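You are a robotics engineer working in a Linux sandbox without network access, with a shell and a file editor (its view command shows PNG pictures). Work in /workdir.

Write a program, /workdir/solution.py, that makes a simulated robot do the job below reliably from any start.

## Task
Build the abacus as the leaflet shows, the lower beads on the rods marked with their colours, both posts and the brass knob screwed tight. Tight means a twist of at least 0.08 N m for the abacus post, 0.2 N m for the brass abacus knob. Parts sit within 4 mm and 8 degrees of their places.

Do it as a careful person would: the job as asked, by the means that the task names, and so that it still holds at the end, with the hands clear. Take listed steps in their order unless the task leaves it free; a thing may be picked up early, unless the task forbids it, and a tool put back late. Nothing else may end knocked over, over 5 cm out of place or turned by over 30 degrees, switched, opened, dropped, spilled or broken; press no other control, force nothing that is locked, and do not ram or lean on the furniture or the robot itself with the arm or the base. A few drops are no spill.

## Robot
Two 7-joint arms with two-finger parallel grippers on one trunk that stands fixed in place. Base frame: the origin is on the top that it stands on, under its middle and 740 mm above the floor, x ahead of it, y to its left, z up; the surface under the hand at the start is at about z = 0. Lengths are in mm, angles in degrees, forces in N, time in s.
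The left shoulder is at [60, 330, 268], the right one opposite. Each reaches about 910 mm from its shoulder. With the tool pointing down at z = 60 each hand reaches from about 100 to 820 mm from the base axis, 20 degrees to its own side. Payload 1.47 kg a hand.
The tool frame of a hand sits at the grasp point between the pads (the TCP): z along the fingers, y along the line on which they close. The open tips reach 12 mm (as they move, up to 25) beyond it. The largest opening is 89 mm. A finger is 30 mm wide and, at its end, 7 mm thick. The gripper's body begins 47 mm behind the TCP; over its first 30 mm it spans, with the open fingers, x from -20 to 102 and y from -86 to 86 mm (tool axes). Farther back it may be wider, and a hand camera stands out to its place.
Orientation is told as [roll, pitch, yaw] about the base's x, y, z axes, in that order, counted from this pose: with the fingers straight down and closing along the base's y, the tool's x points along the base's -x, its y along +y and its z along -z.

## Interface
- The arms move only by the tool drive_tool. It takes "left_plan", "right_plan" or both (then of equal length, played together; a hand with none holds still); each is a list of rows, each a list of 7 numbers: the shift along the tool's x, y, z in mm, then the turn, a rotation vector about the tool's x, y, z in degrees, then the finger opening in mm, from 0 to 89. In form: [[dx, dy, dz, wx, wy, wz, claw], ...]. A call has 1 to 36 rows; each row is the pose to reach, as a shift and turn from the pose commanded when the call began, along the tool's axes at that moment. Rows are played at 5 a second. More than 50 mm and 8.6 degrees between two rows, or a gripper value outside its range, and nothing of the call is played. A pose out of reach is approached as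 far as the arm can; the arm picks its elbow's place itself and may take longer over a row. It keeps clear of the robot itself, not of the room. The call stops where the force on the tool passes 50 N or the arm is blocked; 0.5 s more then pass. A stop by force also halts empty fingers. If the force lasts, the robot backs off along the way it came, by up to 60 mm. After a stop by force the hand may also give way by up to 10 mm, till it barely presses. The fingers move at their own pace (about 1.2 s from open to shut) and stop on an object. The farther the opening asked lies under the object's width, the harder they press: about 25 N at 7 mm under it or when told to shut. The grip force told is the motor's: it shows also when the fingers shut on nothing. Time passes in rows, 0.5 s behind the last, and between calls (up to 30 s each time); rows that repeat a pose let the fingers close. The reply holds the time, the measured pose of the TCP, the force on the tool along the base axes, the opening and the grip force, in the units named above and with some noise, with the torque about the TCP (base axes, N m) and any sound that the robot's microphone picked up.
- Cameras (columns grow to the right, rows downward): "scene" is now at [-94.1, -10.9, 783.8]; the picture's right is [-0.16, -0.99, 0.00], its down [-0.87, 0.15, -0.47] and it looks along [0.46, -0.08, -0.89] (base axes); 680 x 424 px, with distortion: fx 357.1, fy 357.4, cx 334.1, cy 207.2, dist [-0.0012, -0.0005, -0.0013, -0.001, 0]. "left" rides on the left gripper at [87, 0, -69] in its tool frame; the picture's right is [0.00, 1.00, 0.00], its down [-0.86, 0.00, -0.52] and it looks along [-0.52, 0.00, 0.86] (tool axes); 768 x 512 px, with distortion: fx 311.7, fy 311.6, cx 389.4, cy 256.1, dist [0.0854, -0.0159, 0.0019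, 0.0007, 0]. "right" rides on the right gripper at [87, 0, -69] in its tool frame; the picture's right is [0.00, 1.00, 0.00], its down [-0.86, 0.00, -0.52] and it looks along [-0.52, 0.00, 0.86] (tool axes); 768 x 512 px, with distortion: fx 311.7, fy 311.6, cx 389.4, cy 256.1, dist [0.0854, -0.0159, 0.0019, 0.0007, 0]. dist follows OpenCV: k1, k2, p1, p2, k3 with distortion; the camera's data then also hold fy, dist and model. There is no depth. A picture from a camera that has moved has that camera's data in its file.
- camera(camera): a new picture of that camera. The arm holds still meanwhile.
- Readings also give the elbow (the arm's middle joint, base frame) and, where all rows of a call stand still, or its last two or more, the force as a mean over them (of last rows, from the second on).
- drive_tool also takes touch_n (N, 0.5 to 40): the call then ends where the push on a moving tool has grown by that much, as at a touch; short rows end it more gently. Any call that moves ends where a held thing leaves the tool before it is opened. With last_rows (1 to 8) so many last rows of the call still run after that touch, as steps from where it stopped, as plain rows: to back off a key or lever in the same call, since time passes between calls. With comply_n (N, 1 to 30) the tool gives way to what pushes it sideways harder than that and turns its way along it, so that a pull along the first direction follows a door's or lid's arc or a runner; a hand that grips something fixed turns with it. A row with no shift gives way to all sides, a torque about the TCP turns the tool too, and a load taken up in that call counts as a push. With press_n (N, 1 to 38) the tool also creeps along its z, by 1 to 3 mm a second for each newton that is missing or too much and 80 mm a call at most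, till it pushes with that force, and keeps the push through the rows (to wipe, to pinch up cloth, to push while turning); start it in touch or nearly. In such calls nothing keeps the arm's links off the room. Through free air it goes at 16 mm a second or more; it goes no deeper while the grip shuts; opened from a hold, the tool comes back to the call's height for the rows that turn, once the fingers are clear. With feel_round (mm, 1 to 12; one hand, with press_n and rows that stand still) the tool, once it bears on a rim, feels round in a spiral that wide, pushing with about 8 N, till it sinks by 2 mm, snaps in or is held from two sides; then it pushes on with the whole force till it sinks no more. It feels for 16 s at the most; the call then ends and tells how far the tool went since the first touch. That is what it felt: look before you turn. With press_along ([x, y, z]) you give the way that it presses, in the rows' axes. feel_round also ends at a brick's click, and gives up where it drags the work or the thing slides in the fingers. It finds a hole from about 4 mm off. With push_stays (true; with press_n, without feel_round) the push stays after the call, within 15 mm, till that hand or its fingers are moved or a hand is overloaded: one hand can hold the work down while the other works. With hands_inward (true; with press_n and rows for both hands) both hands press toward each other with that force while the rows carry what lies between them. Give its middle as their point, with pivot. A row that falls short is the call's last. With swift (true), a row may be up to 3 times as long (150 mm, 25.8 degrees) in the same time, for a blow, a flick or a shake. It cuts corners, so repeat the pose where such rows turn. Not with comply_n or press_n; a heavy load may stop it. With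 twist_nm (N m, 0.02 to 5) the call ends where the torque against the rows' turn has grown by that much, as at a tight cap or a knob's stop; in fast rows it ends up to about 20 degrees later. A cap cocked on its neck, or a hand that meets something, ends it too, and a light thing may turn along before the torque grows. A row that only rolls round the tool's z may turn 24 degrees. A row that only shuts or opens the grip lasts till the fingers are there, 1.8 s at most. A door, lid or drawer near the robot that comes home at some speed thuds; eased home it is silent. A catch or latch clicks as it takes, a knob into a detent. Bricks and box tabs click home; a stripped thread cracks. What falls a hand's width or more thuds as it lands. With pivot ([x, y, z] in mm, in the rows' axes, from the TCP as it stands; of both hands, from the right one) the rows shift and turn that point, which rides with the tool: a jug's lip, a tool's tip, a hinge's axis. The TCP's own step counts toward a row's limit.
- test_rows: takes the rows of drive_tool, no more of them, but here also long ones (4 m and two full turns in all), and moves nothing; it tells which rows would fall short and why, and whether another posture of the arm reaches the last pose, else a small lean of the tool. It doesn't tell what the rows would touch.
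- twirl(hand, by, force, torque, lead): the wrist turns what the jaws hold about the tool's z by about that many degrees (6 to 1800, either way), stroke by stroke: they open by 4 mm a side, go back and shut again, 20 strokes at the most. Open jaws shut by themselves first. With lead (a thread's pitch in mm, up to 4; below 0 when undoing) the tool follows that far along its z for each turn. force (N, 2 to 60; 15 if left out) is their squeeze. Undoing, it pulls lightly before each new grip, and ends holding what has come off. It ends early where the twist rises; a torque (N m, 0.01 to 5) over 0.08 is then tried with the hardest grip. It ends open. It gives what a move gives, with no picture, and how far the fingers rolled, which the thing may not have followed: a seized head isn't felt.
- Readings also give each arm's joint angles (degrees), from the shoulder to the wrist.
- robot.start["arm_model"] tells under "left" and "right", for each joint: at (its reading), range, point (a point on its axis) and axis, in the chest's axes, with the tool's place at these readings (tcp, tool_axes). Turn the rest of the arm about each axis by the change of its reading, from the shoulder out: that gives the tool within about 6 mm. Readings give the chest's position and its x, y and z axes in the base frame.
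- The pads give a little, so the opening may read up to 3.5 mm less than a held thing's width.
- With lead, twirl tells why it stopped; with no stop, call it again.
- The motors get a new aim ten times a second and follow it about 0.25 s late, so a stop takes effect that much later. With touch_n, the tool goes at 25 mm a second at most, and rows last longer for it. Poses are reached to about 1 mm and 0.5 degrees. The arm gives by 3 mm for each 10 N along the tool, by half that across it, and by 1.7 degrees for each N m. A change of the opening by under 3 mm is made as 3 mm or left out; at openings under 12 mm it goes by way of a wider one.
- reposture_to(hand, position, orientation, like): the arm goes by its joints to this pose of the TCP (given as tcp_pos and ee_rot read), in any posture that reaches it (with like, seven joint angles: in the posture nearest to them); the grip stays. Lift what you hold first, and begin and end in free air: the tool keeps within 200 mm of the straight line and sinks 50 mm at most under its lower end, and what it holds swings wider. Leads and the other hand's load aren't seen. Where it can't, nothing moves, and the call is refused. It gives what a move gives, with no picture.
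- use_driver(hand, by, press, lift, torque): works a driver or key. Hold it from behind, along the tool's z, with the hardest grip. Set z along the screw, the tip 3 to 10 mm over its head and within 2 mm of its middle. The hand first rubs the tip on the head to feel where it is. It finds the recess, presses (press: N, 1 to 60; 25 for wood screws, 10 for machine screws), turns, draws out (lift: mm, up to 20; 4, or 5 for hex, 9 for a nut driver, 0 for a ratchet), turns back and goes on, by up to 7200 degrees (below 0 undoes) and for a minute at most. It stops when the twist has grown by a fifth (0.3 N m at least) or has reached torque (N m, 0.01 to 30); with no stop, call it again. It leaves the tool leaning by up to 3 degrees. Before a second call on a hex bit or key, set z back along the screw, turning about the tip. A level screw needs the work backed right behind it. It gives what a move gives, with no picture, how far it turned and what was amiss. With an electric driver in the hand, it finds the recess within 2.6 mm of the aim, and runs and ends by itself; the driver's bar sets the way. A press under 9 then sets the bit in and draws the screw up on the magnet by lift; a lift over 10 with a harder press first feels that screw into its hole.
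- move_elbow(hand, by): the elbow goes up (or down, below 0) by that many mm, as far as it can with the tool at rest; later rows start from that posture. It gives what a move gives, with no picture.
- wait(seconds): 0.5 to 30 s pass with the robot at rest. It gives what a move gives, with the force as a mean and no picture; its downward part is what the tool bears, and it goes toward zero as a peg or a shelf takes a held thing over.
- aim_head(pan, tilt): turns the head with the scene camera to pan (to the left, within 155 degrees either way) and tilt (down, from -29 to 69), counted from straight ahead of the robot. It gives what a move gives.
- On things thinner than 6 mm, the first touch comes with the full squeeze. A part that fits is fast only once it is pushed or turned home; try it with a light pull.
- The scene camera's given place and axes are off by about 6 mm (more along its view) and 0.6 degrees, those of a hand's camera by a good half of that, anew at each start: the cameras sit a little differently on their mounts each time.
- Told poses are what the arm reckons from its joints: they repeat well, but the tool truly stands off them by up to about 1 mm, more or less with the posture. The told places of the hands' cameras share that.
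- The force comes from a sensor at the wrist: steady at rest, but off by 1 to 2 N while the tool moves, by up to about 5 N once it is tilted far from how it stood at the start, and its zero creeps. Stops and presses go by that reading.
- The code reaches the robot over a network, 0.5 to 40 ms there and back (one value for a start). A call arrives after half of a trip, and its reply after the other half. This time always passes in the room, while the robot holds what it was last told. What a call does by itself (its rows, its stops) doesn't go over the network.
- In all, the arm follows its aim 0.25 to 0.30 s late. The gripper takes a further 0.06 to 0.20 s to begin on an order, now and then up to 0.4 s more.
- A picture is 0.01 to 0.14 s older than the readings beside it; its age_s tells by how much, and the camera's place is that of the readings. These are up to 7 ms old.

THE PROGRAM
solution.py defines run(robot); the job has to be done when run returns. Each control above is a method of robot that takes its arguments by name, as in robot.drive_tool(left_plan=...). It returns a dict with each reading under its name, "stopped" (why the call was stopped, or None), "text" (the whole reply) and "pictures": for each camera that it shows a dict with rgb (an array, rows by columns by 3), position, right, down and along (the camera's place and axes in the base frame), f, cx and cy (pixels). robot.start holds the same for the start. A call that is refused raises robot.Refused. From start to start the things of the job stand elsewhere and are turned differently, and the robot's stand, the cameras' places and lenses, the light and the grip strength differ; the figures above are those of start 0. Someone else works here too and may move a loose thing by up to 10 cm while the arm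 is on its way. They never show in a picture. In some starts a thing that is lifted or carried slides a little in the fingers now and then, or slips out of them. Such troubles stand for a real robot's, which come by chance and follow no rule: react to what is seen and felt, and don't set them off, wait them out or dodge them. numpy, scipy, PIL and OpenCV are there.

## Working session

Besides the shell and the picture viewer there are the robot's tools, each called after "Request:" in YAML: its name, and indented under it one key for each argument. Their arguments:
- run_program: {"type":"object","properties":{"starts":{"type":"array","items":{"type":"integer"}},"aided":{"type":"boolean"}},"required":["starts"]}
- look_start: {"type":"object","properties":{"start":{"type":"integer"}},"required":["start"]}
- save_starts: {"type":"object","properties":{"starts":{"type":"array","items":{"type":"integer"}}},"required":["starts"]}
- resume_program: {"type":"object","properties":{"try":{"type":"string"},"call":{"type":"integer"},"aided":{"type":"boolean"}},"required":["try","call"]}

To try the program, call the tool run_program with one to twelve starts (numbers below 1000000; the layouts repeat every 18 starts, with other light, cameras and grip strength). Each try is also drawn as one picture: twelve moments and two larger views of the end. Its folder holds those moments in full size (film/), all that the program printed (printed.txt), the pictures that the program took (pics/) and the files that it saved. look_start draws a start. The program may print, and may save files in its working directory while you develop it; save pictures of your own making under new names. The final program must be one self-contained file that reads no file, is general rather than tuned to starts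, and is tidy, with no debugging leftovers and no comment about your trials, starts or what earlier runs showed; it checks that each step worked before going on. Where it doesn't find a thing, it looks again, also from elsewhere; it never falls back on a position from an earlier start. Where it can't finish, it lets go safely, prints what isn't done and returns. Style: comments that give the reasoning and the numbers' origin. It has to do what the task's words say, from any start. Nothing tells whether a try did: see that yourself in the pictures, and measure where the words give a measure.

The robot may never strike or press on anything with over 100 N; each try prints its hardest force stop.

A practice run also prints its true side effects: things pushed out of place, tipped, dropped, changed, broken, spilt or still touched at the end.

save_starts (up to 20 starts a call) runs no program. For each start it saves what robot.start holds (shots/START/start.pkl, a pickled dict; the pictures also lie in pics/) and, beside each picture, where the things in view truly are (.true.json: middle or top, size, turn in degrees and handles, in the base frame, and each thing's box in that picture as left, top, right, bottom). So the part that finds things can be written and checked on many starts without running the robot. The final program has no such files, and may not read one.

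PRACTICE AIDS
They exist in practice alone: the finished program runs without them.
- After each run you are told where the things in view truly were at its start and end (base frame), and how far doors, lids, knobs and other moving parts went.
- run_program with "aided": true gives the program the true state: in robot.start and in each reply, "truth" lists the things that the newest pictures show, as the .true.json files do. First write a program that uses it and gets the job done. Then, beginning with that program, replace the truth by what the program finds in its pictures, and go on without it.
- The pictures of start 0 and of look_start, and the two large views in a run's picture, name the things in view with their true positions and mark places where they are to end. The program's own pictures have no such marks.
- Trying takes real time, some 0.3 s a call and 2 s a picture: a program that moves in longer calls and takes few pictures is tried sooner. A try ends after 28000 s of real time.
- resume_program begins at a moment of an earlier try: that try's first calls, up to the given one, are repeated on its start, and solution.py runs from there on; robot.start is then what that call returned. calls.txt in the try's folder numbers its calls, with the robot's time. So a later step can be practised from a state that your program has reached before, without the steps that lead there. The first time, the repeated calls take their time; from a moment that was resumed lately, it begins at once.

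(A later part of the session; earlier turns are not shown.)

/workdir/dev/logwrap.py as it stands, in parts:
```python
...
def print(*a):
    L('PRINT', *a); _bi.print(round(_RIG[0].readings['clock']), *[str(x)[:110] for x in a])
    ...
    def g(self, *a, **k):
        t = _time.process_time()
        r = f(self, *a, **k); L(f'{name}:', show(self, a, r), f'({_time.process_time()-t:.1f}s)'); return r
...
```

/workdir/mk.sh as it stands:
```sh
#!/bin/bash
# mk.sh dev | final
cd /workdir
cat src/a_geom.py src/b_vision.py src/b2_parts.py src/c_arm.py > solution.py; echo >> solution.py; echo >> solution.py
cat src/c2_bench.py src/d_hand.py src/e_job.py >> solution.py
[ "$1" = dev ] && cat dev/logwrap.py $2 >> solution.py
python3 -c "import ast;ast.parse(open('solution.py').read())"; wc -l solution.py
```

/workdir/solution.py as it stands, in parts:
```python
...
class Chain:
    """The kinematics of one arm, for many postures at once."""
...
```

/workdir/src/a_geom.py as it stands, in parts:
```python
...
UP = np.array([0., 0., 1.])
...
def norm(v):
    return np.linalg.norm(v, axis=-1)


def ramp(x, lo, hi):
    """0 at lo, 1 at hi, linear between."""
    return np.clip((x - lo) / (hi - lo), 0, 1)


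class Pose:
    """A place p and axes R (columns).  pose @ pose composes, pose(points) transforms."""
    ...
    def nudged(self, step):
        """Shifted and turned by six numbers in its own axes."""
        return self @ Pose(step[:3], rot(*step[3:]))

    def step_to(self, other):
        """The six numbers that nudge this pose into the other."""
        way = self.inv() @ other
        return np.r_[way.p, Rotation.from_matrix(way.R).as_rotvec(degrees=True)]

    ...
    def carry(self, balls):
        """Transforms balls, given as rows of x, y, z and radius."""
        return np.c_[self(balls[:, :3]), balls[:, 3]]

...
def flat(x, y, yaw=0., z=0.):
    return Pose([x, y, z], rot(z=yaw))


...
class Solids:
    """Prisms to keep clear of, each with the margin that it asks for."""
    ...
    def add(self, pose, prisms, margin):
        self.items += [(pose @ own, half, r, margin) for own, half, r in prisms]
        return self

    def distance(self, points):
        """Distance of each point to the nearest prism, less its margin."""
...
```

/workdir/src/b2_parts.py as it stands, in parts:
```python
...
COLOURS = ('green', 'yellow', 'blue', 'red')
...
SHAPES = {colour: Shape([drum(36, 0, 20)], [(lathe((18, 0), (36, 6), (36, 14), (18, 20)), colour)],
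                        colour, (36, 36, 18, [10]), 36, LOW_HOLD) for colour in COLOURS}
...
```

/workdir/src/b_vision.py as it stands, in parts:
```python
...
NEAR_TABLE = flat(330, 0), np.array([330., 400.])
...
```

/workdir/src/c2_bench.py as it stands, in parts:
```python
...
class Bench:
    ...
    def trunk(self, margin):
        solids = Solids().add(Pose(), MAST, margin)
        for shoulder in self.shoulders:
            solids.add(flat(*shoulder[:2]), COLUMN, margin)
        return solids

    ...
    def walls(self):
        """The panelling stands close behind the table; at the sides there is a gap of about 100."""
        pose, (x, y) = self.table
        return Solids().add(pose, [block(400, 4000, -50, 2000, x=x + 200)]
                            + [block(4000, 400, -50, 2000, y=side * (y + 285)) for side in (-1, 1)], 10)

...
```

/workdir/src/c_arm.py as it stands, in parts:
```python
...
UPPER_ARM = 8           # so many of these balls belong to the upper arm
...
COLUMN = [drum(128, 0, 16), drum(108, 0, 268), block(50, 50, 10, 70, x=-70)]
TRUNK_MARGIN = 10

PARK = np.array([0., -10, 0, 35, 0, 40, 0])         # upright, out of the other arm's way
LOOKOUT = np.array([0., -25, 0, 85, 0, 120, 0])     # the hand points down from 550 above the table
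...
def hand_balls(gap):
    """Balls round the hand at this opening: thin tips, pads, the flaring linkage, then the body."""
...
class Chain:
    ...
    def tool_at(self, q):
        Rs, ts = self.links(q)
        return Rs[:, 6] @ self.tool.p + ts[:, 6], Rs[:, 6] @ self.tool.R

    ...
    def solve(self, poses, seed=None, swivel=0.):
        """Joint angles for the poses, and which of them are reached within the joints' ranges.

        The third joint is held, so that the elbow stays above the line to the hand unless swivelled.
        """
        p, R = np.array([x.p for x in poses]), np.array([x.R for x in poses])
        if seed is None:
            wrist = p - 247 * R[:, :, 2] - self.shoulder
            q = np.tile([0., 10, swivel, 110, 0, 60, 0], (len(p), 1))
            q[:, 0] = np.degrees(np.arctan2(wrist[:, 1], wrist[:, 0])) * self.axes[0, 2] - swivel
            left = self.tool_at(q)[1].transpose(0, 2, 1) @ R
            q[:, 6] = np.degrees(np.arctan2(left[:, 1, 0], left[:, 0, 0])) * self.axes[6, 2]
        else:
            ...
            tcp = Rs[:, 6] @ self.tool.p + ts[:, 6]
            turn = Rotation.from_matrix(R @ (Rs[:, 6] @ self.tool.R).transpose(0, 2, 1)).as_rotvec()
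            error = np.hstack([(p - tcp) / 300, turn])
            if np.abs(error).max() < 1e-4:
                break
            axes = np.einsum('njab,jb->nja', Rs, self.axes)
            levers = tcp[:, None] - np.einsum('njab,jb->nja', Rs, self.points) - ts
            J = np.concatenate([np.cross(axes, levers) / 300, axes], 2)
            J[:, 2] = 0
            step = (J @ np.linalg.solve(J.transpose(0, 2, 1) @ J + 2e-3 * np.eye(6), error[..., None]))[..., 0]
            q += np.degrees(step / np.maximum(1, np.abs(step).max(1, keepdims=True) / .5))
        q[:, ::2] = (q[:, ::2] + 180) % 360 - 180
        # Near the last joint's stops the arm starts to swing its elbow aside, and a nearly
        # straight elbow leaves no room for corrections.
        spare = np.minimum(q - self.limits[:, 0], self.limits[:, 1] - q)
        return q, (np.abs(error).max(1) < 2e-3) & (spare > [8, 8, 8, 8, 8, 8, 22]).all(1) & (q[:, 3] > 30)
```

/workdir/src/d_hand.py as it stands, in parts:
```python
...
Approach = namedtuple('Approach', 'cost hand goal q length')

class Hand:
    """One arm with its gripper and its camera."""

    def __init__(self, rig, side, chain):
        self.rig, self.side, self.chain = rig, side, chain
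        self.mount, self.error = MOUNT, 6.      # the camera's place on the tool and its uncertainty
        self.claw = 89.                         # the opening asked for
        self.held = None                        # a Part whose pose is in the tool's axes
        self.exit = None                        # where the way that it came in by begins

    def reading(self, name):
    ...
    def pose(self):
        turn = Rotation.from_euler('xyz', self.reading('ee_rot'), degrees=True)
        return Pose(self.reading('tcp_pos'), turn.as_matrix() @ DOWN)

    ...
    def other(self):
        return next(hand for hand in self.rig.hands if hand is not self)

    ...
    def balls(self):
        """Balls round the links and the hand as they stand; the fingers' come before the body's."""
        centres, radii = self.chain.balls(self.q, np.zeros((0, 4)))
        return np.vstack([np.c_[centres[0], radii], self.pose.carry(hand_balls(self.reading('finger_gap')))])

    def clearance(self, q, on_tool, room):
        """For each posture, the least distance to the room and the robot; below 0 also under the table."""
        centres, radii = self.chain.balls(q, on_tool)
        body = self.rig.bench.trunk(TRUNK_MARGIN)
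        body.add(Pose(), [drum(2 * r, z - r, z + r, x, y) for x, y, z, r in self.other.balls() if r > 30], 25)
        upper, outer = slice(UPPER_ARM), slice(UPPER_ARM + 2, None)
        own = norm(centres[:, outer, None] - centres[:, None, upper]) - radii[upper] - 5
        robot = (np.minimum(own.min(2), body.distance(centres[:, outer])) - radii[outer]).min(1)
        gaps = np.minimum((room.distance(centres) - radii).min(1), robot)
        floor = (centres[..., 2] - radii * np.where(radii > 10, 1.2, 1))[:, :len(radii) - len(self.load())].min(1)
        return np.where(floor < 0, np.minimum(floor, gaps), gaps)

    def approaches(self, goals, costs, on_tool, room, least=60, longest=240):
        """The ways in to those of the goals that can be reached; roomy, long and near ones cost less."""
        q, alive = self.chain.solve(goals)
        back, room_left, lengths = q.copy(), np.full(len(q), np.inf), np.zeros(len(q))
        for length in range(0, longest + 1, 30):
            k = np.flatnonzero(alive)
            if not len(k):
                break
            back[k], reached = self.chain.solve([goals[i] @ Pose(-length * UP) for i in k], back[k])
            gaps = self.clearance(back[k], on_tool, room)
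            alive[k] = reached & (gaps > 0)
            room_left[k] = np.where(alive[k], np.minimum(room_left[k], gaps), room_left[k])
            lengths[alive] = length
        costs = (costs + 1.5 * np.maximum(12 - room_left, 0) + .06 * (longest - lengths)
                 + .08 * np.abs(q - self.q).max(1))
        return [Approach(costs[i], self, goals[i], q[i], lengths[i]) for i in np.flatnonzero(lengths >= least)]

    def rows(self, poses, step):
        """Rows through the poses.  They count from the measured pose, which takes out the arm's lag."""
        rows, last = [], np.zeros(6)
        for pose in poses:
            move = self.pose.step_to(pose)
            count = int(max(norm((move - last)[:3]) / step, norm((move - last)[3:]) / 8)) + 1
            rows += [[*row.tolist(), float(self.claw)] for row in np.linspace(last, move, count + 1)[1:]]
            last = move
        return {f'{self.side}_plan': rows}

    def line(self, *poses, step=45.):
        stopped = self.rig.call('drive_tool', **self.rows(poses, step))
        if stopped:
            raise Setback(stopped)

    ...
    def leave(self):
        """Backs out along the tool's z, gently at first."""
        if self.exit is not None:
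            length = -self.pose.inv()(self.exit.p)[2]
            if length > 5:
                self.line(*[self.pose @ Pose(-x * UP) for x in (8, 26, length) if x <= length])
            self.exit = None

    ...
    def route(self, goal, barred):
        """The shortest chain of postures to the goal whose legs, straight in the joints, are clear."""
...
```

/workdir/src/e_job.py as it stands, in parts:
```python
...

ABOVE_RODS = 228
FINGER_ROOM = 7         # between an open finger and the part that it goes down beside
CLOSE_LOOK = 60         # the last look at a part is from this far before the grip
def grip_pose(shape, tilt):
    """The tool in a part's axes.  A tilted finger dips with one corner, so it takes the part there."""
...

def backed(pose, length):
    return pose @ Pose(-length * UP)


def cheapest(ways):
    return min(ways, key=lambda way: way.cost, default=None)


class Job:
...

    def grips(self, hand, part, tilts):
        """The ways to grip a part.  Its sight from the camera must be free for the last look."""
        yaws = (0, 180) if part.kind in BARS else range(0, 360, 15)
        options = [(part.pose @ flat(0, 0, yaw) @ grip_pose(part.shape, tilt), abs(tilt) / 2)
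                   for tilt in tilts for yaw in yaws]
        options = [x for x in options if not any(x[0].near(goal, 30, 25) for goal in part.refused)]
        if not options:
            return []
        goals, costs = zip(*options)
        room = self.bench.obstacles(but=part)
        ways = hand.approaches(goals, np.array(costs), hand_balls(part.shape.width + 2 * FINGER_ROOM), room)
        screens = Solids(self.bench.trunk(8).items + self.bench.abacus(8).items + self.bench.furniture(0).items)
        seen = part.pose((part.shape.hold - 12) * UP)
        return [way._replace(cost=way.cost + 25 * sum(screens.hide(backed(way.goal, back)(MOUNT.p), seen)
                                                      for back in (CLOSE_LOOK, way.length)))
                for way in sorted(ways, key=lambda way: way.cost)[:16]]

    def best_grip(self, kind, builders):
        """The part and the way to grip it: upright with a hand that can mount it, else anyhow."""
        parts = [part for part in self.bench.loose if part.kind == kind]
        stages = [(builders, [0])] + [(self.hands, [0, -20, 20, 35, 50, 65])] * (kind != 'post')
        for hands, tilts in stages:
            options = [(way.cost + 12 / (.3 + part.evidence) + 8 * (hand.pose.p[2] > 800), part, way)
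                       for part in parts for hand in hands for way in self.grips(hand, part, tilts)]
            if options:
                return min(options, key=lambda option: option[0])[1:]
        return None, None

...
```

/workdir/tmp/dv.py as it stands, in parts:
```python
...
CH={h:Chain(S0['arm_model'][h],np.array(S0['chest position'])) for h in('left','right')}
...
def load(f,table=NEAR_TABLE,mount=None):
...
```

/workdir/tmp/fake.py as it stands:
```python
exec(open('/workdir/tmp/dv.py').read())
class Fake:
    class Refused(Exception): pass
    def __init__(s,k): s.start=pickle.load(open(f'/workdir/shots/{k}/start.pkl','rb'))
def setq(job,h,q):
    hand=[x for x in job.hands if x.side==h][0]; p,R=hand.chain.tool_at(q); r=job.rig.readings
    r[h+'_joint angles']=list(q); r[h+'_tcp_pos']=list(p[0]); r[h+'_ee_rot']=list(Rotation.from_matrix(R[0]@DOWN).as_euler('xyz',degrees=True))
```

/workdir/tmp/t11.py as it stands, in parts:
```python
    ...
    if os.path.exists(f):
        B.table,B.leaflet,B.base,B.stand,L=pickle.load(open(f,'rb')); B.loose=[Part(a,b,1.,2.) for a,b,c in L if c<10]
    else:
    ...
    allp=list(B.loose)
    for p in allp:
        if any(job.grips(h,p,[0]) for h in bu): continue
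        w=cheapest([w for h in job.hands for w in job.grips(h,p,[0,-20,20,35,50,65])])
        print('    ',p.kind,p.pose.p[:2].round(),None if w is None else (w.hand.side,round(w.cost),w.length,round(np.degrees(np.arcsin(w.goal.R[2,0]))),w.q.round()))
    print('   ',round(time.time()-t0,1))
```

```bash
cd /workdir; cat > tmp/t12.py <<'E'
exec(open('/workdir/tmp/fake.py').read())
job=Job(Fake(0)); B=job.bench
for h in CH: setq(job,h,PARK)
hard=[(94,-2),(86,29),(86,16),(104,229),(113,-427),(137,-268),(55,-246),(87,-466),(138,401),(76,222),(155,-323),(62,-207),(305,-366),(264,311),(224,336),(205,-426)]
body=B.trunk(0); hb=hand_balls(48)
for xy in hard[int(sys.argv[1])::2]:
    print(xy)
    for hand in job.hands:
        opts=[(t,y) for t in (0,-15,-26,20,35,50,65,78) for y in range(0,360,10)]
        goals=[flat(*xy,y)@grip_pose(SHAPES['red'],t) for t,y in opts]
        G=np.array([g.carry(hb) for g in goals]); ch=(body.distance(G[...,:3])-G[...,3]).min(1); fl=(G[...,2]-G[...,3]).min(1)
        keep=np.flatnonzero((ch>1)&(fl>0)); res=[]
        for sw in (0,-30,30,-60,60):
            q,ok=hand.chain.solve([goals[i] for i in keep],swivel=sw)
            c,r=hand.chain.balls(q,hb); U=UPPER_ARM
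            own=(norm(c[:,U+2:,None]-c[:,None,:U])-r[:U]-r[U+2:,None]).min((1,2))
            arm=(body.distance(c[:,U:16])-r[U:16]).min(1); ot=hand.other.balls(); oth=(norm(c[:,:,None]-ot[:,:3])-ot[:,3]-r[:,None]).min((1,2))
            for k in np.flatnonzero(ok): res.append((min(ch[keep[k]],arm[k],oth[k],own[k]+15),opts[keep[k]],sw,ch[keep[k]],arm[k],own[k],oth[k],q[k]))
        seen=set()
        for x in sorted(res,key=lambda x:-min(x[0],15)+abs(x[1][0])/20+abs(x[2])/30):
            if x[1][0] in seen or x[0]<-3 or len(seen)>1: continue
            seen.add(x[1][0]); print('    ',hand.side,x[1],'sw',x[2],'hand/arm/own/other',np.round(x[3:7]),x[7].round())
E
(python3 tmp/t12.py 0 > tmp/o1.txt 2>&1 & python3 tmp/t12.py 1 > tmp/o2.txt 2>&1; wait); cat tmp/o1.txt tmp/o2.txt
```

```text
(94, -2)
     left (-26, 180) sw 0 hand/arm/own/other [ 14. 113. 126. 185.] [ 73.   6.   0. 149.  40.  41.  39.]
     left (50, 0) sw 30 hand/arm/own/other [ 17. 942. 130. 209.] [  28.   23.   30.  138.   37.   58. -151.]
     right (-26, 180) sw 0 hand/arm/own/other [ 14. 113. 124. 188.] [ 72.   5.   0. 150.  40.  41.  38.]
     right (50, 0) sw 30 hand/arm/own/other [ 17. 942. 129. 212.] [  28.   22.   30.  139.   37.   58. -151.]
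(86, 16)
     left (65, 340) sw 30 hand/arm/own/other [ 16. 942. 130. 213.] [  29.   41.   30.  121.   19.   77. -152.]
     left (50, 0) sw 30 hand/arm/own/other [ 13. 942. 122. 224.] [  28.   20.   30.  142.   38.   57. -153.]
     right (65, 0) sw 30 hand/arm/own/other [ 26. 942. 130. 207.] [  25.   37.   30.  128.   35.   68. -152.]
     right (50, 0) sw 30 hand/arm/own/other [ 13. 942. 129. 194.] [  31.   24.   30.  136.   38.   57. -149.]
(113, -427)
     left (65, 30) sw 0 hand/arm/own/other [  8. 942. 129.  88.] [  70.   76.    0.   48.   74.   68. -118.]
     right (65, 0) sw -60 hand/arm/own/other [ 17. 942. 102. 325.] [ 55.  48. -60. 152.  21.  74. 138.]
     right (35, 340) sw 60 hand/arm/own/other [ 13.  65.  -2. 370.] [-90. -25.  60. 173.  13.  56. 151.]
(55, -246)
     left (-26, 270) sw 30 hand/arm/own/other [  2.  78. 130.  13.] [  56.   35.   30.  119.  -72.   12. -124.]
     left (65, 60) sw -30 hand/arm/own/other [  1.  27. 130.  58.] [ 108.   36.  -30.  129.  134.   62. -152.]
     right (65, 70) sw 60 hand/arm/own/other [  6.  13.  59. 212.] [   4.   48.   60.  148.  -28.   83. -142.]
(138, 401)
     left (65, 0) sw -60 hand/arm/own/other [ 17. 942. 104. 305.] [ 59.  50. -60. 148.  24.  80. 139.]
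     left (35, 80) sw -60 hand/arm/own/other [  7.  64.  52. 409.] [ -13.  -25.  -60.  173.  -15.   57. -151.]
     right (50, 340) sw 0 hand/arm/own/other [ 10. 942. 129.  75.] [  70.   78.    0.   36.   52.   75. -109.]
     right (65, 330) sw 0 hand/arm/own/other [ 10. 942. 129.  95.] [  67.   71.    0.   56.   74.   70. -123.]
(155, -323)
     left (50, 10) sw 0 hand/arm/own/other [ 18. 942. 130.  75.] [  66.   65.    0.   59.   49.   78. -124.]
     left (65, 10) sw 0 hand/arm/own/other [ 23. 942. 129. 101.] [  62.   77.    0.   45.   59.   91. -126.]
     right (65, 0) sw -60 hand/arm/own/other [ 23. 942. 101. 263.] [ 71.  50. -60. 145.  33.  89. 145.]
(305, -366)
     left (-15, 0) sw 0 hand/arm/own/other [ 65.  48. 129.  39.] [  75.   73.    0.   36.  -16.   67. -100.]
     left (20, 40) sw 0 hand/arm/own/other [948. 942. 129. 134.] [ 65.  69.   0.  44.  22.  63. -84.]
     right (-15, 70) sw 0 hand/arm/own/other [948.  60.  52. 412.] [-12. -15.   0. 173.  38.  25.  63.]
     right (20, 50) sw 0 hand/arm/own/other [948. 942.  89. 412.] [  1.  -7.   0. 162. -24.  40. 151.]
(224, 336)
     left (-26, 130) sw 0 hand/arm/own/other [ 63.  69.  55. 414.] [ 14. -17.   0. 172. -20.  48. -19.]
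     left (20, 10) sw -60 hand/arm/own/other [ 25.  70.  60. 431.] [  44.  -31.  -60.  171.  -33.   52. -151.]
     right (-15, 100) sw 0 hand/arm/own/other [ 41.  61. 130.  19.] [ 75.  48.   0.  84.  11.  34. 147.]
     right (20, 0) sw 0 hand/arm/own/other [ 24. 942. 129.  77.] [  70.   67.    0.   46.   19.   75. -116.]
(86, 29)
     left (65, 340) sw 30 hand/arm/own/other [ 16. 942. 130. 221.] [  28.   39.   30.  123.   19.   77. -153.]
     left (50, 0) sw 60 hand/arm/own/other [ 13. 942.  86. 236.] [  -6.   32.   60.  146.   17.   49. -138.]
     right (65, 0) sw 30 hand/arm/own/other [ 25. 942. 130. 196.] [  26.   38.   30.  126.   35.   68. -151.]
     right (50, 0) sw 30 hand/arm/own/other [ 13. 942. 129. 183.] [  32.   25.   30.  134.   37.   57. -148.]
(104, 229)
     left (65, 320) sw -60 hand/arm/own/other [ 27.  45. 110. 185.] [117.  50. -60. 142.  37.  94. 149.]
     left (35, 330) sw -60 hand/arm/own/other [ 11.  68.  57. 347.] [  98.  -24.  -60.  172.  -13.   56. -153.]
     right (-26, 90) sw 0 hand/arm/own/other [ 16.  22. 130.  33.] [ 91.  28.   0. 127.  43.  -1. 138.]
     right (50, 290) sw 0 hand/arm/own/other [ 32.  67. 130.  49.] [  81.   27.    0.  126.  129.   28. -152.]
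(137, -268)
     left (-26, 220) sw 0 hand/arm/own/other [ 17.  85. 130.  25.] [ 78.  36.   0. 106.  44.  34.  82.]
     left (50, 20) sw 0 hand/arm/own/other [ 15. 942. 130.  61.] [  67.   46.    0.   92.   59.   63. -132.]
     right (65, 10) sw -60 hand/arm/own/other [ 16. 942. 102. 227.] [ 88.  48. -60. 145.  37.  92. 149.]
(87, -466)
     left (35, 40) sw 60 hand/arm/own/other [  4.  -1. 129.   1.] [ 66.  87.  60.  33. -33.  54. -58.]
     right (-26, 80) sw 0 hand/arm/own/other [ 45.  66.  51. 430.] [-87. -18.   0. 173.   8.  51.   7.]
     right (35, 220) sw -60 hand/arm/own/other [ 39.  66.  54. 405.] [ -56.  -23.  -60.  172.   -3.   51. -146.]
(76, 222)
     left (65, 320) sw -60 hand/arm/own/other [ 21.  24. 106. 191.] [122.  48. -60. 145.  40.  94. 151.]
     left (35, 320) sw -60 hand/arm/own/other [ 12.  64.  52. 305.] [ 109.  -25.  -60.  173.  -13.   56. -150.]
     right (-26, 80) sw 0 hand/arm/own/other [ 17.  61. 130.  32.] [  82.   27.    0.  127.  -56.    1. -122.]
     right (50, 300) sw 0 hand/arm/own/other [ 23.  68. 130.  45.] [  82.   26.    0.  127.  117.   32. -148.]
(62, -207)
     left (20, 40) sw 0 hand/arm/own/other [ 19.  52. 130.  17.] [ 87.  26.   0. 122.  40.  25. -88.]
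     left (-26, 200) sw 0 hand/arm/own/other [ 18.  81. 130.  26.] [ 83.  28.   0. 116.  44.  38.  67.]
     right (35, 40) sw -60 hand/arm/own/other [ 24.  68.  56. 287.] [ 116.  -23.  -60.  172.   -8.   54. -149.]
     right (65, 150) sw -60 hand/arm/own/other [ 29.  25. 111. 321.] [-157.   49.  -60.  150.   20.   74.  137.]
(264, 311)
     left (-15, 130) sw 0 hand/arm/own/other [104.  70.  56. 413.] [ 11. -17.   0. 172. -15.  38. -25.]
     left (20, 60) sw 0 hand/arm/own/other [ 94.  70.  58. 412.] [  -6.  -16.    0.  172.   26.   39. -148.]
     right (0, 0) sw 0 hand/arm/own/other [ 38.  74. 129.  47.] [  72.   54.    0.   69.    0.   57. -108.]
     right (-15, 20) sw 0 hand/arm/own/other [ 40.  49. 130.  20.] [  75.   48.    0.   82.  -18.   42. -112.]
(205, -426)
     left (20, 50) sw 0 hand/arm/own/other [ 51.  44. 129.  36.] [ 75.  76.   0.  33.  19.  61. -63.]
     left (-26, 230) sw 0 hand/arm/own/other [ 53.  55. 129.  45.] [ 74.  69.   0.  47.  27.  52. 109.]
     right (-26, 90) sw 0 hand/arm/own/other [ 73.  73.  60. 418.] [-50. -15.   0. 171.  23.  47.  21.]
     right (20, 290) sw -60 hand/arm/own/other [ 53.  67.  55. 412.] [   5.  -30.  -60.  172.  -25.   47. -136.]
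```

```bash
cd /workdir; python3 - <<'E'
def sub(f,a,b):
    s=open(f).read(); assert s.count(a)==1,(f,a,s.count(a)); open(f,'w').write(s.replace(a,b))
sub('src/c_arm.py',"            J[:, 2] = 0\n","            J[:, 2] *= seed is not None\n")
E
cat > tmp/t13.py <<'E'
exec(open('/workdir/tmp/dv.py').read())
T=[('right',[-76.1,-60.1,53.9,133.2,44.5,92.1,105.7],[-81.2,-61.1,87.7,149.3,72.4,66.8,98.4]),
('left',[64.2,13.1,-33.5,97.7,7.9,71.4,-150.9],[59.9,29.3,-27.3,112.8,19.7,42.4,-158.8]),
('right',[-75.9,-59.5,52.8,132.0,43.4,93.0,106.3],[-54.5,-58.1,61.7,122.0,48.6,93.6,84.0]),
('left',[107.2,-30.0,-60.4,134.9,-28.9,64.2,-116.1],[121.1,-19.1,-81.3,142.8,-27.8,43.9,-118.9]),
('left',[153.2,-22.0,-117.2,143.7,-38.9,32.0,-111.4],[104.3,-31.0,-54.3,129.1,-26.0,72.2,-117.3]),
('right',[24.8,-22.7,0.5,112.6,0.0,90.2,-141.2],[25.4,-20.3,0.0,142.7,-0.2,57.7,-140.7]),
('right',[32.5,8.7,-4.1,99.5,0.6,71.9,-151.9],[26.7,18.8,2.0,115.1,-0.9,46.1,-150.8]),
('right',[75.2,12.8,-54.5,90.2,10.4,82.4,-159.9],[71.5,22.9,-49.5,109.7,20.7,56.7,-167.3])]
for h,a,b in T:
    c=CH[h]; P=[Pose(*(x[0] for x in c.tool_at(q))) for q in (a,b)]; st=P[0].step_to(P[1]); q=np.array(a)
    for k in np.linspace(0,1,20): q=c.solve([P[0].nudged(st*k)],q)[0][0]
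    el=lambda q:c.balls(q,np.zeros((0,4)))[0][0,6]
    print(np.array(b),q.round(),c.solve([P[1]],a)[0][0].round(),'elbow err',round(norm(el(q)-el(b))))
E
python3 tmp/t13.py
```

```text
[-81.2 -61.1  87.7 149.3  72.4  66.8  98.4] [-81. -61.  88. 149.  72.  66.  99.] [-81. -59.  88. 149.  71.  65.  99.] elbow err 3
[  59.9   29.3  -27.3  112.8   19.7   42.4 -158.8] [  60.   29.  -28.  113.   20.   42. -159.] [  60.   29.  -28.  113.   20.   42. -159.] elbow err 1
[-54.5 -58.1  61.7 122.   48.6  93.6  84. ] [-54. -58.  62. 122.  48.  93.  84.] [-55. -58.  62. 122.  49.  94.  84.] elbow err 1
[ 121.1  -19.1  -81.3  142.8  -27.8   43.9 -118.9] [ 121.  -19.  -81.  143.  -27.   44. -119.] [ 121.  -18.  -81.  143.  -27.   44. -120.] elbow err 3
[ 104.3  -31.   -54.3  129.1  -26.    72.2 -117.3] [ 105.  -31.  -55.  129.  -26.   72. -117.] [ 100.  -29.  -52.  129.  -23.   71. -120.] elbow err 2
[  25.4  -20.3    0.   142.7   -0.2   57.7 -140.7] [  25.  -20.    1.  143.    0.   58. -141.] [  25.  -20.    1.  143.    0.   58. -141.] elbow err 1
[  26.7   18.8    2.   115.1   -0.9   46.1 -150.8] [  32.   19.   -4.  115.    2.   46. -153.] [  32.   19.   -4.  115.    2.   46. -153.] elbow err 9
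[  71.5   22.9  -49.5  109.7   20.7   56.7 -167.3] [  71.   23.  -49.  110.   21.   57. -167.] [  72.   23.  -50.  110.   21.   57. -168.] elbow err 0
```

```bash
cd /workdir; python3 - <<'E'
def sub(f,a,b):
    s=open(f).read(); assert s.count(a)==1,(f,a,s.count(a)); open(f,'w').write(s.replace(a,b))
f='src/d_hand.py'
s=open(f).read()
i=s.index("    def approaches("); j=s.index("    def rows(")
s=s[:i]+'''    def approaches(self, goals, costs, on_tool, room, least=60, longest=240, swivels=(0,)):
        """The ways in to those of the goals that can be reached; roomy, long and near ones cost less."""
        q, alive = (np.concatenate(x) for x in zip(*(self.chain.solve(goals, swivel=x) for x in swivels)))
        goals = list(goals) * len(swivels)
        costs = (np.add.outer(np.abs(swivels) / 6, costs).ravel() + .08 * np.abs(q - self.q).max(1)
                 + 20 * ramp(np.abs(q[:, 5]), 20, 5))       # a straight wrist has to spin for small moves
        back, cramped, lengths = q.copy(), np.zeros(len(q)), np.zeros(len(q))
        for length in range(0, longest + 1, 30):
            k = np.flatnonzero(alive)
            if not len(k):
                break
            before = back[k]
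            back[k], reached = self.chain.solve([backed(goals[i], length) for i in k], before)
            gaps = self.clearance(back[k], on_tool, room)
            alive[k] = reached & (gaps > 0) & (np.abs(back[k] - before).max(1) < 25)
            cramped[k] = np.maximum(cramped[k], alive[k] * 1.5 * (12 - gaps))
            alive[np.argsort(np.where(alive, costs + cramped, np.inf))[80:]] = False
            lengths[alive] = length
        costs += cramped + .06 * (longest - lengths)
        return [Approach(costs[i], self, goals[i], q[i], lengths[i]) for i in np.flatnonzero(lengths >= least)]

'''+s[j:]
s=s.replace("if r > 30], 25)","if r > 30], 12)")
s=s.replace('''

class Hand:''','''

def backed(pose, length):
    return pose @ Pose(-length * UP)


class Hand:''')
s=s.replace("self.line(*[self.pose @ Pose(-x * UP) for x in","self.line(*[backed(self.pose, x) for x in")
open(f,'w').write(s)
f='src/e_job.py'
sub(f,'''def backed(pose, length):
    return pose @ Pose(-length * UP)


''','')
sub(f,"def grips(self, hand, part, tilts):","def grips(self, hand, part, tilts, swivels):")
sub(f,"ways = hand.approaches(goals, np.array(costs), hand_balls(part.shape.width + 2 * FINGER_ROOM), room)","ways = hand.approaches(goals, costs, hand_balls(part.shape.width + 2 * FINGER_ROOM), room, swivels=swivels)")
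sub(f,'''        stages = [(builders, [0])] + [(self.hands, [0, -20, 20, 35, 50, 65])] * (kind != 'post')
        for hands, tilts in stages:''','''        tilts = [0] if kind == 'post' else [0, -15, -26, 20, 35, 50, 65]
        for hands, *options in ((builders, [0], [0]), (builders, [0], SWIVELS), (self.hands, tilts, SWIVELS)):''')
sub(f,'''            options = [(way.cost + 12 / (.3 + part.evidence) + 8 * (hand.pose.p[2] > 800), part, way)
                       for part in parts for hand in hands for way in self.grips(hand, part, tilts)]
            if options:
                return min(options, key=lambda option: option[0])[1:]''','''            found = [(way.cost + 12 / (.3 + part.evidence), part, way)
                     for part in parts for hand in hands for way in self.grips(hand, part, *options)]
            if found:
                return min(found, key=lambda x: x[0])[1:]''')
sub(f,"ABOVE_RODS = 228\n","SWIVELS = (0, -30, 30, -60, 60)\nABOVE_RODS = 228\n")
sub('src/c_arm.py',"TRUNK_MARGIN = 10","TRUNK_MARGIN = 3")
sub('src/c_arm.py',"[8, 8, 8, 8, 8, 8, 22]","[5, 5, 5, 3, 5, 5, 18]")
sub('src/c_arm.py',"        The third joint is held, so that the elbow stays above the line to the hand unless swivelled.\n",
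"        From a seed all joints move as little as they can, as the robot's own do on a straight line.\n        Without one the third is held, so that the elbow stands above the line to the hand or swivelled.\n")
s=open('tmp/t11.py').read().replace("job.grips(h,p,[0]) for","job.grips(h,p,[0],[0]) for").replace("[0,-20,20,35,50,65])","[0,-15,-26,20,35,50,65],SWIVELS)").replace("for p in allp:","for p in [p for p in allp if p.kind in COLOURS]:").replace("if c<10]","if c<10 and (a in COLOURS or c<2.5)]").replace("w.length,","int(w.length),").replace("w.q.round())","w.q.round().astype(int).tolist())")
open('tmp/t11.py','w').write(s)
E
(python3 tmp/t11.py 0 2 4 5 6 > tmp/o1.txt 2>&1 & python3 tmp/t11.py 9 10 13 17 > tmp/o2.txt 2>&1; wait); cat tmp/o1.txt tmp/o2.txt; ./mk.sh dev
```

```text
0 [380. -98.] -90 ['lr', 'lr', 'lr', 'lr', 'lr', 'lr'] 0.3
     yellow [  76. -198.] ('left', 24, 240, -26, [86, 24, 0, 125, 57, 23, 79])
     yellow [ 76. 222.] ('left', 24, 240, -26, [85, -25, 0, 178, -3, 53, -3])
     red [ 196. -386.] ('left', 16, 240, 20, [75, 60, 0, 62, 23, 50, -73])
     red [142. 184.] ('right', 14, 240, -15, [77, 31, 0, 109, 18, 49, 49])
    3.8
2 [ 414.37 -139.41] 97 ['r', 'lr', 'lr', 'lr', 'lr', 'lr'] 0.3
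     blue [104. 229.] ('right', 32, 240, -26, [82, 29, 0, 118, 52, 26, 82])
     red [ 63. -64.] ('left', 28, 240, -15, [87, 15, 0, 133, 9, 46, 19])
     yellow [ 113. -427.] ('right', 24, 240, -26, [-61, -24, 0, 178, 0, 53, 0])
     red [ 220. -438.] ('right', 18, 240, -15, [-33, -18, 0, 172, -1, 41, -2])
    3.5
4 [ 328. -121.] -164 ['lr', 'lr', 'lr', 'lr', 'lr', 'lr'] 0.3
     green [ 155. -323.] ('left', 29, 150, -26, [74, 58, 0, 63, 27, 69, 62])
     green [56. 78.] ('right', 22, 240, -26, [81, 20, 0, 127, 25, 53, 32])
     yellow [ 157. -218.] ('left', 14, 240, -15, [76, 35, 0, 103, 20, 48, 62])
    3.0
5 [298.28 -87.05] -91 ['lr', 'lr', 'lr', 'lr', 'lr', 'lr'] 0.2
     blue [89. 42.] ('right', 21, 240, -26, [78, 18, 0, 129, 17, 56, 21])
     blue [157. 192.] ('right', 14, 240, -15, [75, 31, 0, 110, 21, 45, 60])
     blue [ 137. -268.] ('left', 23, 240, -26, [76, 38, 0, 101, 40, 41, 75])
     yellow [ 165. -202.] ('left', 13, 240, -15, [75, 34, 0, 103, 17, 52, 48])
     green [ 205. -337.] ('left', 15, 240, -15, [74, 54, 0, 71, 18, 53, 93])
    4.4
6 [ 344. -197.] -88 ['lr', 'r', 'lr', 'lr', 'lr', 'lr'] 0.2
     green [94. -2.] ('left', 24, 240, -26, [73, 6, 0, 149, 40, 41, 39])
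     yellow [ 207. -341.] ('left', 16, 240, -15, [74, 55, 0, 70, 18, 54, 93])
     blue [ 112. -188.] ('left', 19, 240, -26, [76, 35, 0, 103, 27, 59, 43])
    3.3
9 [456.79 388.93] 180 ['l', 'l', 'l', 'l', 'l', 'l'] 0.2
     yellow [215. 295.] ('right', 10, 240, 0, [55, 52, 30, 80, -29, 55, -28])
     green [230. 217.] ('right', 6, 240, 0, [73, 35, 0, 103, 0, 42, 58])
     yellow [ 93. -58.] ('left', 20, 240, -26, [78, 21, 0, 125, 17, 57, 21])
     blue [133. 412.] ('left', 24, 240, -26, [-47, -25, 0, 178, -1, 53, -1])
    3.7
10 [417.  26.] -85 ['lr', 'lr', 'lr', 'lr', 'lr', 'lr'] 0.2
     yellow [  62. -207.] ('right', 24, 240, -26, [83, -21, 0, 176, 5, 52, 5])
     yellow [257. 411.] ('right', 16, 240, 20, [74, 63, 0, 59, 9, 39, -22])
     blue [142. 228.] ('right', 19, 240, -26, [73, 39, 0, 97, 30, 56, 53])
    3.0
13 [342.95 -89.57] -79 ['lr', 'lr', 'lr', 'lr', 'lr', 'lr'] 0.3
     red [ 38. 133.] ('right', 18, 240, 20, [90, 17, 0, 135, 46, 24, -101])
     blue [219. 310.] ('right', 10, 240, 0, [56, 56, 30, 74, -29, 58, -14])
     green [86. 29.] ('right', 30, 240, -26, [75, 12, 0, 140, 32, 47, 35])
     green [  42. -124.] ('left', 15, 240, -15, [89, 17, 0, 134, 31, 29, 77])
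     green [ 120. -179.] ('left', 14, 240, -15, [80, 24, 0, 122, 28, 31, 86])
     yellow [  55. -246.] None
     yellow [ 201. -453.] ('right', 19, 240, -15, [-42, -19, 0, 173, 1, 41, 2])
     blue [  87. -466.] ('right', 24, 240, -26, [-77, -17, 0, 172, -1, 51, -1])
    6.0
17 [423.32 149.85] -84 ['l', 'lr', 'lr', 'lr', 'lr', 'lr'] 0.2
     blue [147. 238.] ('right', 19, 240, -26, [73, 41, 0, 94, 30, 58, 54])
     green [266. 399.] ('right', 16, 240, 20, [72, 62, 0, 59, 16, 42, -43])
     red [138. 401.] ('left', 34, 240, -26, [7, -40, -60, 176, -41, 65, 23])
     red [86. 16.] ('right', 32, 240, -26, [75, 7, 0, 147, 40, 41, 40])
     blue [163. 476.] ('left', 19, 240, -15, [-56, -21, 0, 175, 2, 41, 3])
    3.9
1382 solution.py
```

Request:
run_program:
  starts: [0,11]
  aided: true

```text
start 0: the program ran to its end; ended at 0 s after 0 calls; force stops 0; side effects: none; picture: runs/010_start0/film.png
truly, at the start (base frame, mm): toy abacus base middle [380.0, -98.0, 103.0], turned -90.0 degrees; green abacus bead middle [197.0, -161.0, 10.0], turned -179.0 degrees; green abacus bead middle [356.0, 79.0, 10.0], turned -21.0 degrees; green abacus bead middle [239.0, -105.0, 10.0], turned -108.0 degrees; green abacus bead middle [295.0, 263.0, 10.0], turned 117.0 degrees; yellow abacus bead middle [76.0, -198.0, 10.0], turned -72.0 degrees; yellow abacus bead middle [294.0, -21.0, 10.0], turned 100.0 degrees; yellow abacus bead middle [524.0, -153.0, 10.0], turned -136.0 degrees; yellow abacus bead middle [76.0, 222.0, 10.0], turned 172.0 degrees; blue abacus bead middle [104.0, 84.0, 10.0], turned -24.0 degrees; blue abacus bead middle [448.0, -451.0, 10.0], turned 137.0 degrees; blue abacus bead middle [213.0, 18.0, 10.0], turned -172.0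 degrees; blue abacus bead middle [379.0, 256.0, 10.0], turned -140.0 degrees; red abacus bead middle [196.0, -386.0, 10.0], turned 123.0 degrees; red abacus bead middle [142.0, 184.0, 10.0], turned -100.0 degrees; red abacus bead middle [501.0, 28.0, 10.0], turned 97.0 degrees
truly, at the end (base frame, mm): toy abacus base middle [380.0, -98.0, 103.0], turned -90.0 degrees; green abacus bead middle [197.0, -161.0, 10.0], turned -179.0 degrees; green abacus bead middle [356.0, 79.0, 10.0], turned -21.0 degrees; green abacus bead middle [239.0, -105.0, 10.0], turned -108.0 degrees; green abacus bead middle [295.0, 263.0, 10.0], turned 117.0 degrees; yellow abacus bead middle [76.0, -198.0, 10.0], turned -72.0 degrees; yellow abacus bead middle [294.0, -21.0, 10.0], turned 100.0 degrees; yellow abacus bead middle [524.0, -153.0, 10.0], turned -136.0 degrees; yellow abacus bead middle [76.0, 222.0, 10.0], turned 172.0 degrees; blue abacus bead middle [104.0, 84.0, 10.0], turned -24.0 degrees; blue abacus bead middle [448.0, -451.0, 10.0], turned 137.0 degrees; blue abacus bead middle [213.0, 18.0, 10.0], turned -172.0 degrees; blue abacus bead middle [379.0, 256.0, 10.0], turned -140.0 degrees; red abacus bead middle [196.0, -386.0, 10.0], turned 123.0 degrees; red abacus bead middle [142.0, 184.0, 10.0], turned -100.0 degrees; red abacus bead middle [501.0, 28.0, 10.0], turned 97.0 degrees
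on.py", line 958, in head_views
    hand.travel(LOOKOUT)
    ~~~~~~~~~~~^^^^^^^^^
  File "solution.py", line 870, in travel
    for q in self.route(goal, barred):
             ~~~~~~~~~~^^^^^^^^^^^^^^
  File "solution.py", line 862, in route
    raise Setback(f'no clear way for the {self.side} arm')
<run_path>.Setback: no clear way for the left arm

During handling of the above exception, another exception occurred:

Traceback (most recent call last):
  File "solution.py", line 1381, in run
    try: _run(Spy())
         ~~~~^^^^^^^
  File "solution.py", line 1304, in run
    print(f'Stopped: {reason}. Not mounted: {left}.')
    ~~~~~^^^^^^^^^^^^^^^^^^^^^^^^^^^^^^^^^^^^^^^^^^^^
  File "solution.py", line 1316, in print
    L('PRINT', *a); _bi.print(round(_RIG[0].readings['clock']), *[str(x)[:110] for x in a])
                                    ~~~~^^^
IndexError: list index out of range

start 11: the program ran to its end; ended at 0 s after 0 calls; force stops 0; side effects: none; picture: runs/010_start11/film.png
truly, at the start (base frame, mm): toy abacus base middle [410.0, -80.0, 103.0], turned -90.0 degrees; green abacus bead middle [545.0, 44.0, 10.0], turned -4.0 degrees; green abacus bead middle [535.0, 239.0, 10.0], turned -81.0 degrees; green abacus bead middle [321.0, -408.0, 10.0], turned 152.0 degrees; green abacus bead middle [327.0, -114.0, 10.0], turned 21.0 degrees; yellow abacus bead middle [507.0, -257.0, 10.0], turned -27.0 degrees; yellow abacus bead middle [473.0, -504.0, 10.0], turned 49.0 degrees; yellow abacus bead middle [183.0, -334.0, 10.0], turned -101.0 degrees; yellow abacus bead middle [174.0, 111.0, 10.0], turned 115.0 degrees; blue abacus bead middle [315.0, 70.0, 10.0], turned 128.0 degrees; blue abacus bead middle [227.0, -95.0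, 10.0], turned -156.0 degrees; blue abacus bead middle [319.0, 264.0, 10.0], turned -106.0 degrees; blue abacus bead middle [469.0, 324.0, 10.0], turned -66.0 degrees; red abacus bead middle [242.0, 40.0, 10.0], turned -68.0 degrees; red abacus bead middle [371.0, 144.0, 10.0], turned 17.0 degrees; red abacus bead middle [547.0, 149.0, 10.0], turned 134.0 degrees
truly, at the end (base frame, mm): toy abacus base middle [410.0, -80.0, 103.0], turned -90.0 degrees; green abacus bead middle [545.0, 44.0, 10.0], turned -4.0 degrees; green abacus bead middle [535.0, 239.0, 10.0], turned -81.0 degrees; green abacus bead middle [321.0, -408.0, 10.0], turned 152.0 degrees; green abacus bead middle [327.0, -114.0, 10.0], turned 21.0 degrees; yellow abacus bead middle [507.0, -257.0, 10.0], turned -27.0 degrees; yellow abacus bead middle [473.0, -504.0, 10.0], turned 49.0 degrees; yellow abacus bead middle [183.0, -334.0, 10.0], turned -101.0 degrees; yellow abacus bead middle [174.0, 111.0, 10.0], turned 115.0 degrees; blue abacus bead middle [315.0, 70.0, 10.0], turned 128.0 degrees; blue abacus bead middle [227.0, -95.0, 10.0], turned -156.0 degrees; blue abacus bead middle [319.0, 264.0, 10.0], turned -106.0 degrees; blue abacus bead middle [469.0, 324.0, 10.0], turned -66.0 degrees; red abacus bead middle [242.0, 40.0, 10.0], turned -68.0 degrees; red abacus bead middle [371.0, 144.0, 10.0], turned 17.0 degrees; red abacus bead middle [547.0, 149.0, 10.0], turned 134.0 degrees
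on.py", line 958, in head_views
    hand.travel(LOOKOUT)
    ~~~~~~~~~~~^^^^^^^^^
  File "solution.py", line 870, in travel
    for q in self.route(goal, barred):
             ~~~~~~~~~~^^^^^^^^^^^^^^
  File "solution.py", line 862, in route
    raise Setback(f'no clear way for the {self.side} arm')
<run_path>.Setback: no clear way for the left arm

During handling of the above exception, another exception occurred:

Traceback (most recent call last):
  File "solution.py", line 1381, in run
    try: _run(Spy())
         ~~~~^^^^^^^
  File "solution.py", line 1304, in run
    print(f'Stopped: {reason}. Not mounted: {left}.')
    ~~~~~^^^^^^^^^^^^^^^^^^^^^^^^^^^^^^^^^^^^^^^^^^^^
  File "solution.py", line 1316, in print
    L('PRINT', *a); _bi.print(round(_RIG[0].readings['clock']), *[str(x)[:110] for x in a])
                                    ~~~~^^^
IndexError: list index out of range
```

```bash
cd /workdir; python3 - <<'E'
def sub(f,a,b):
    s=open(f).read(); assert s.count(a)==1,(f,a,s.count(a)); open(f,'w').write(s.replace(a,b))
f='src/c2_bench.py'
sub(f,'''        pose, (x, y) = self.table
        return Solids()''','''        if self.table is NEAR_TABLE:
            return Solids()
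        pose, (x, y) = self.table
        return Solids()''')
sub('dev/logwrap.py',"_bi.print(round(_RIG[0].readings['clock']),","_bi.print(round(_RIG[0].readings['clock']) if _RIG else 0,")
E
cat > tmp/t14.py <<'E'
exec(open('/workdir/tmp/fake.py').read())
for k in range(18):
    job=Job(Fake(k)); t0=time.time(); o=[]
    for h in job.hands:
        try: o.append(len(h.route(LOOKOUT,[])))
        except Setback as e: o.append(('FAIL',h.q.round()))
        setq(job,h.side,LOOKOUT)
    print(k,o,round(time.time()-t0,1),end='; ')
E
python3 tmp/t14.py; ./mk.sh dev
```

```text
0 [1, 1] 0.0; 1 [1, 1] 0.0; 2 [1, 1] 0.0; 3 [1, 1] 0.1; 4 [1, 1] 0.1; 5 [1, 1] 0.0; 6 [1, 1] 0.0; 7 [1, 1] 0.0; 8 [1, 1] 0.0; 9 [1, 1] 0.0; 10 [1, 1] 0.0; 11 [1, 1] 0.0; 12 [1, 1] 0.0; 13 [1, 1] 0.0; 14 [1, 1] 0.0; 15 [1, 1] 0.0; 16 [1, 1] 0.0; 17 [1, 1] 0.0; 1384 solution.py
```

Request:
run_program:
  starts: [11]
  aided: true

```text
start 11: the program ran to its end; ended at 191 s after 136 calls; force stops 0; side effects: none; picture: runs/011_start11/film.png
truly, at the start (base frame, mm): toy abacus base middle [410.0, -80.0, 103.0], turned -90.0 degrees; green abacus bead middle [545.0, 44.0, 10.0], turned -4.0 degrees; green abacus bead middle [535.0, 239.0, 10.0], turned -81.0 degrees; green abacus bead middle [321.0, -408.0, 10.0], turned 152.0 degrees; green abacus bead middle [327.0, -114.0, 10.0], turned 21.0 degrees; yellow abacus bead middle [507.0, -257.0, 10.0], turned -27.0 degrees; yellow abacus bead middle [473.0, -504.0, 10.0], turned 49.0 degrees; yellow abacus bead middle [183.0, -334.0, 10.0], turned -101.0 degrees; yellow abacus bead middle [174.0, 111.0, 10.0], turned 115.0 degrees; blue abacus bead middle [315.0, 70.0, 10.0], turned 128.0 degrees; blue abacus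 bead middle [227.0, -95.0, 10.0], turned -156.0 degrees; blue abacus bead middle [319.0, 264.0, 10.0], turned -106.0 degrees; blue abacus bead middle [469.0, 324.0, 10.0], turned -66.0 degrees; red abacus bead middle [242.0, 40.0, 10.0], turned -68.0 degrees; red abacus bead middle [371.0, 144.0, 10.0], turned 17.0 degrees; red abacus bead middle [547.0, 149.0, 10.0], turned 134.0 degrees
truly, at the end (base frame, mm): toy abacus base middle [410.0, -80.0, 103.0], turned -90.0 degrees; green abacus bead middle [545.0, 44.0, 10.0], turned -4.0 degrees; green abacus bead middle [535.0, 239.0, 10.0], turned -81.0 degrees; green abacus bead middle [321.0, -408.0, 10.0], turned 152.0 degrees; green abacus bead middle [327.0, -114.0, 10.0], turned 21.0 degrees; yellow abacus bead middle [507.0, -257.0, 10.0], turned -27.0 degrees; yellow abacus bead middle [473.0, -504.0, 10.0], turned 49.0 degrees; yellow abacus bead middle [183.0, -334.0, 10.0], turned -101.0 degrees; yellow abacus bead middle [174.0, 111.0, 10.0], turned 115.0 degrees; blue abacus bead middle [315.0, 70.0, 10.0], turned 128.0 degrees; blue abacus bead middle [227.0, -95.0, 10.0], turned -156.0 degrees; blue abacus bead middle [319.0, 264.0, 10.0], turned -106.0 degrees; blue abacus bead middle [469.0, 324.0, 10.0], turned -66.0 degrees; red abacus bead middle [242.0, 40.0, 10.0], turned -68.0 degrees; red abacus bead middle [371.0, 144.0, 10.0], turned 17.0 degrees; red abacus bead middle [547.0, 149.0, 10.0], turned 134.0 degrees
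185 Stopped: no hand gets a good look at the base. Not mounted: everything.
```

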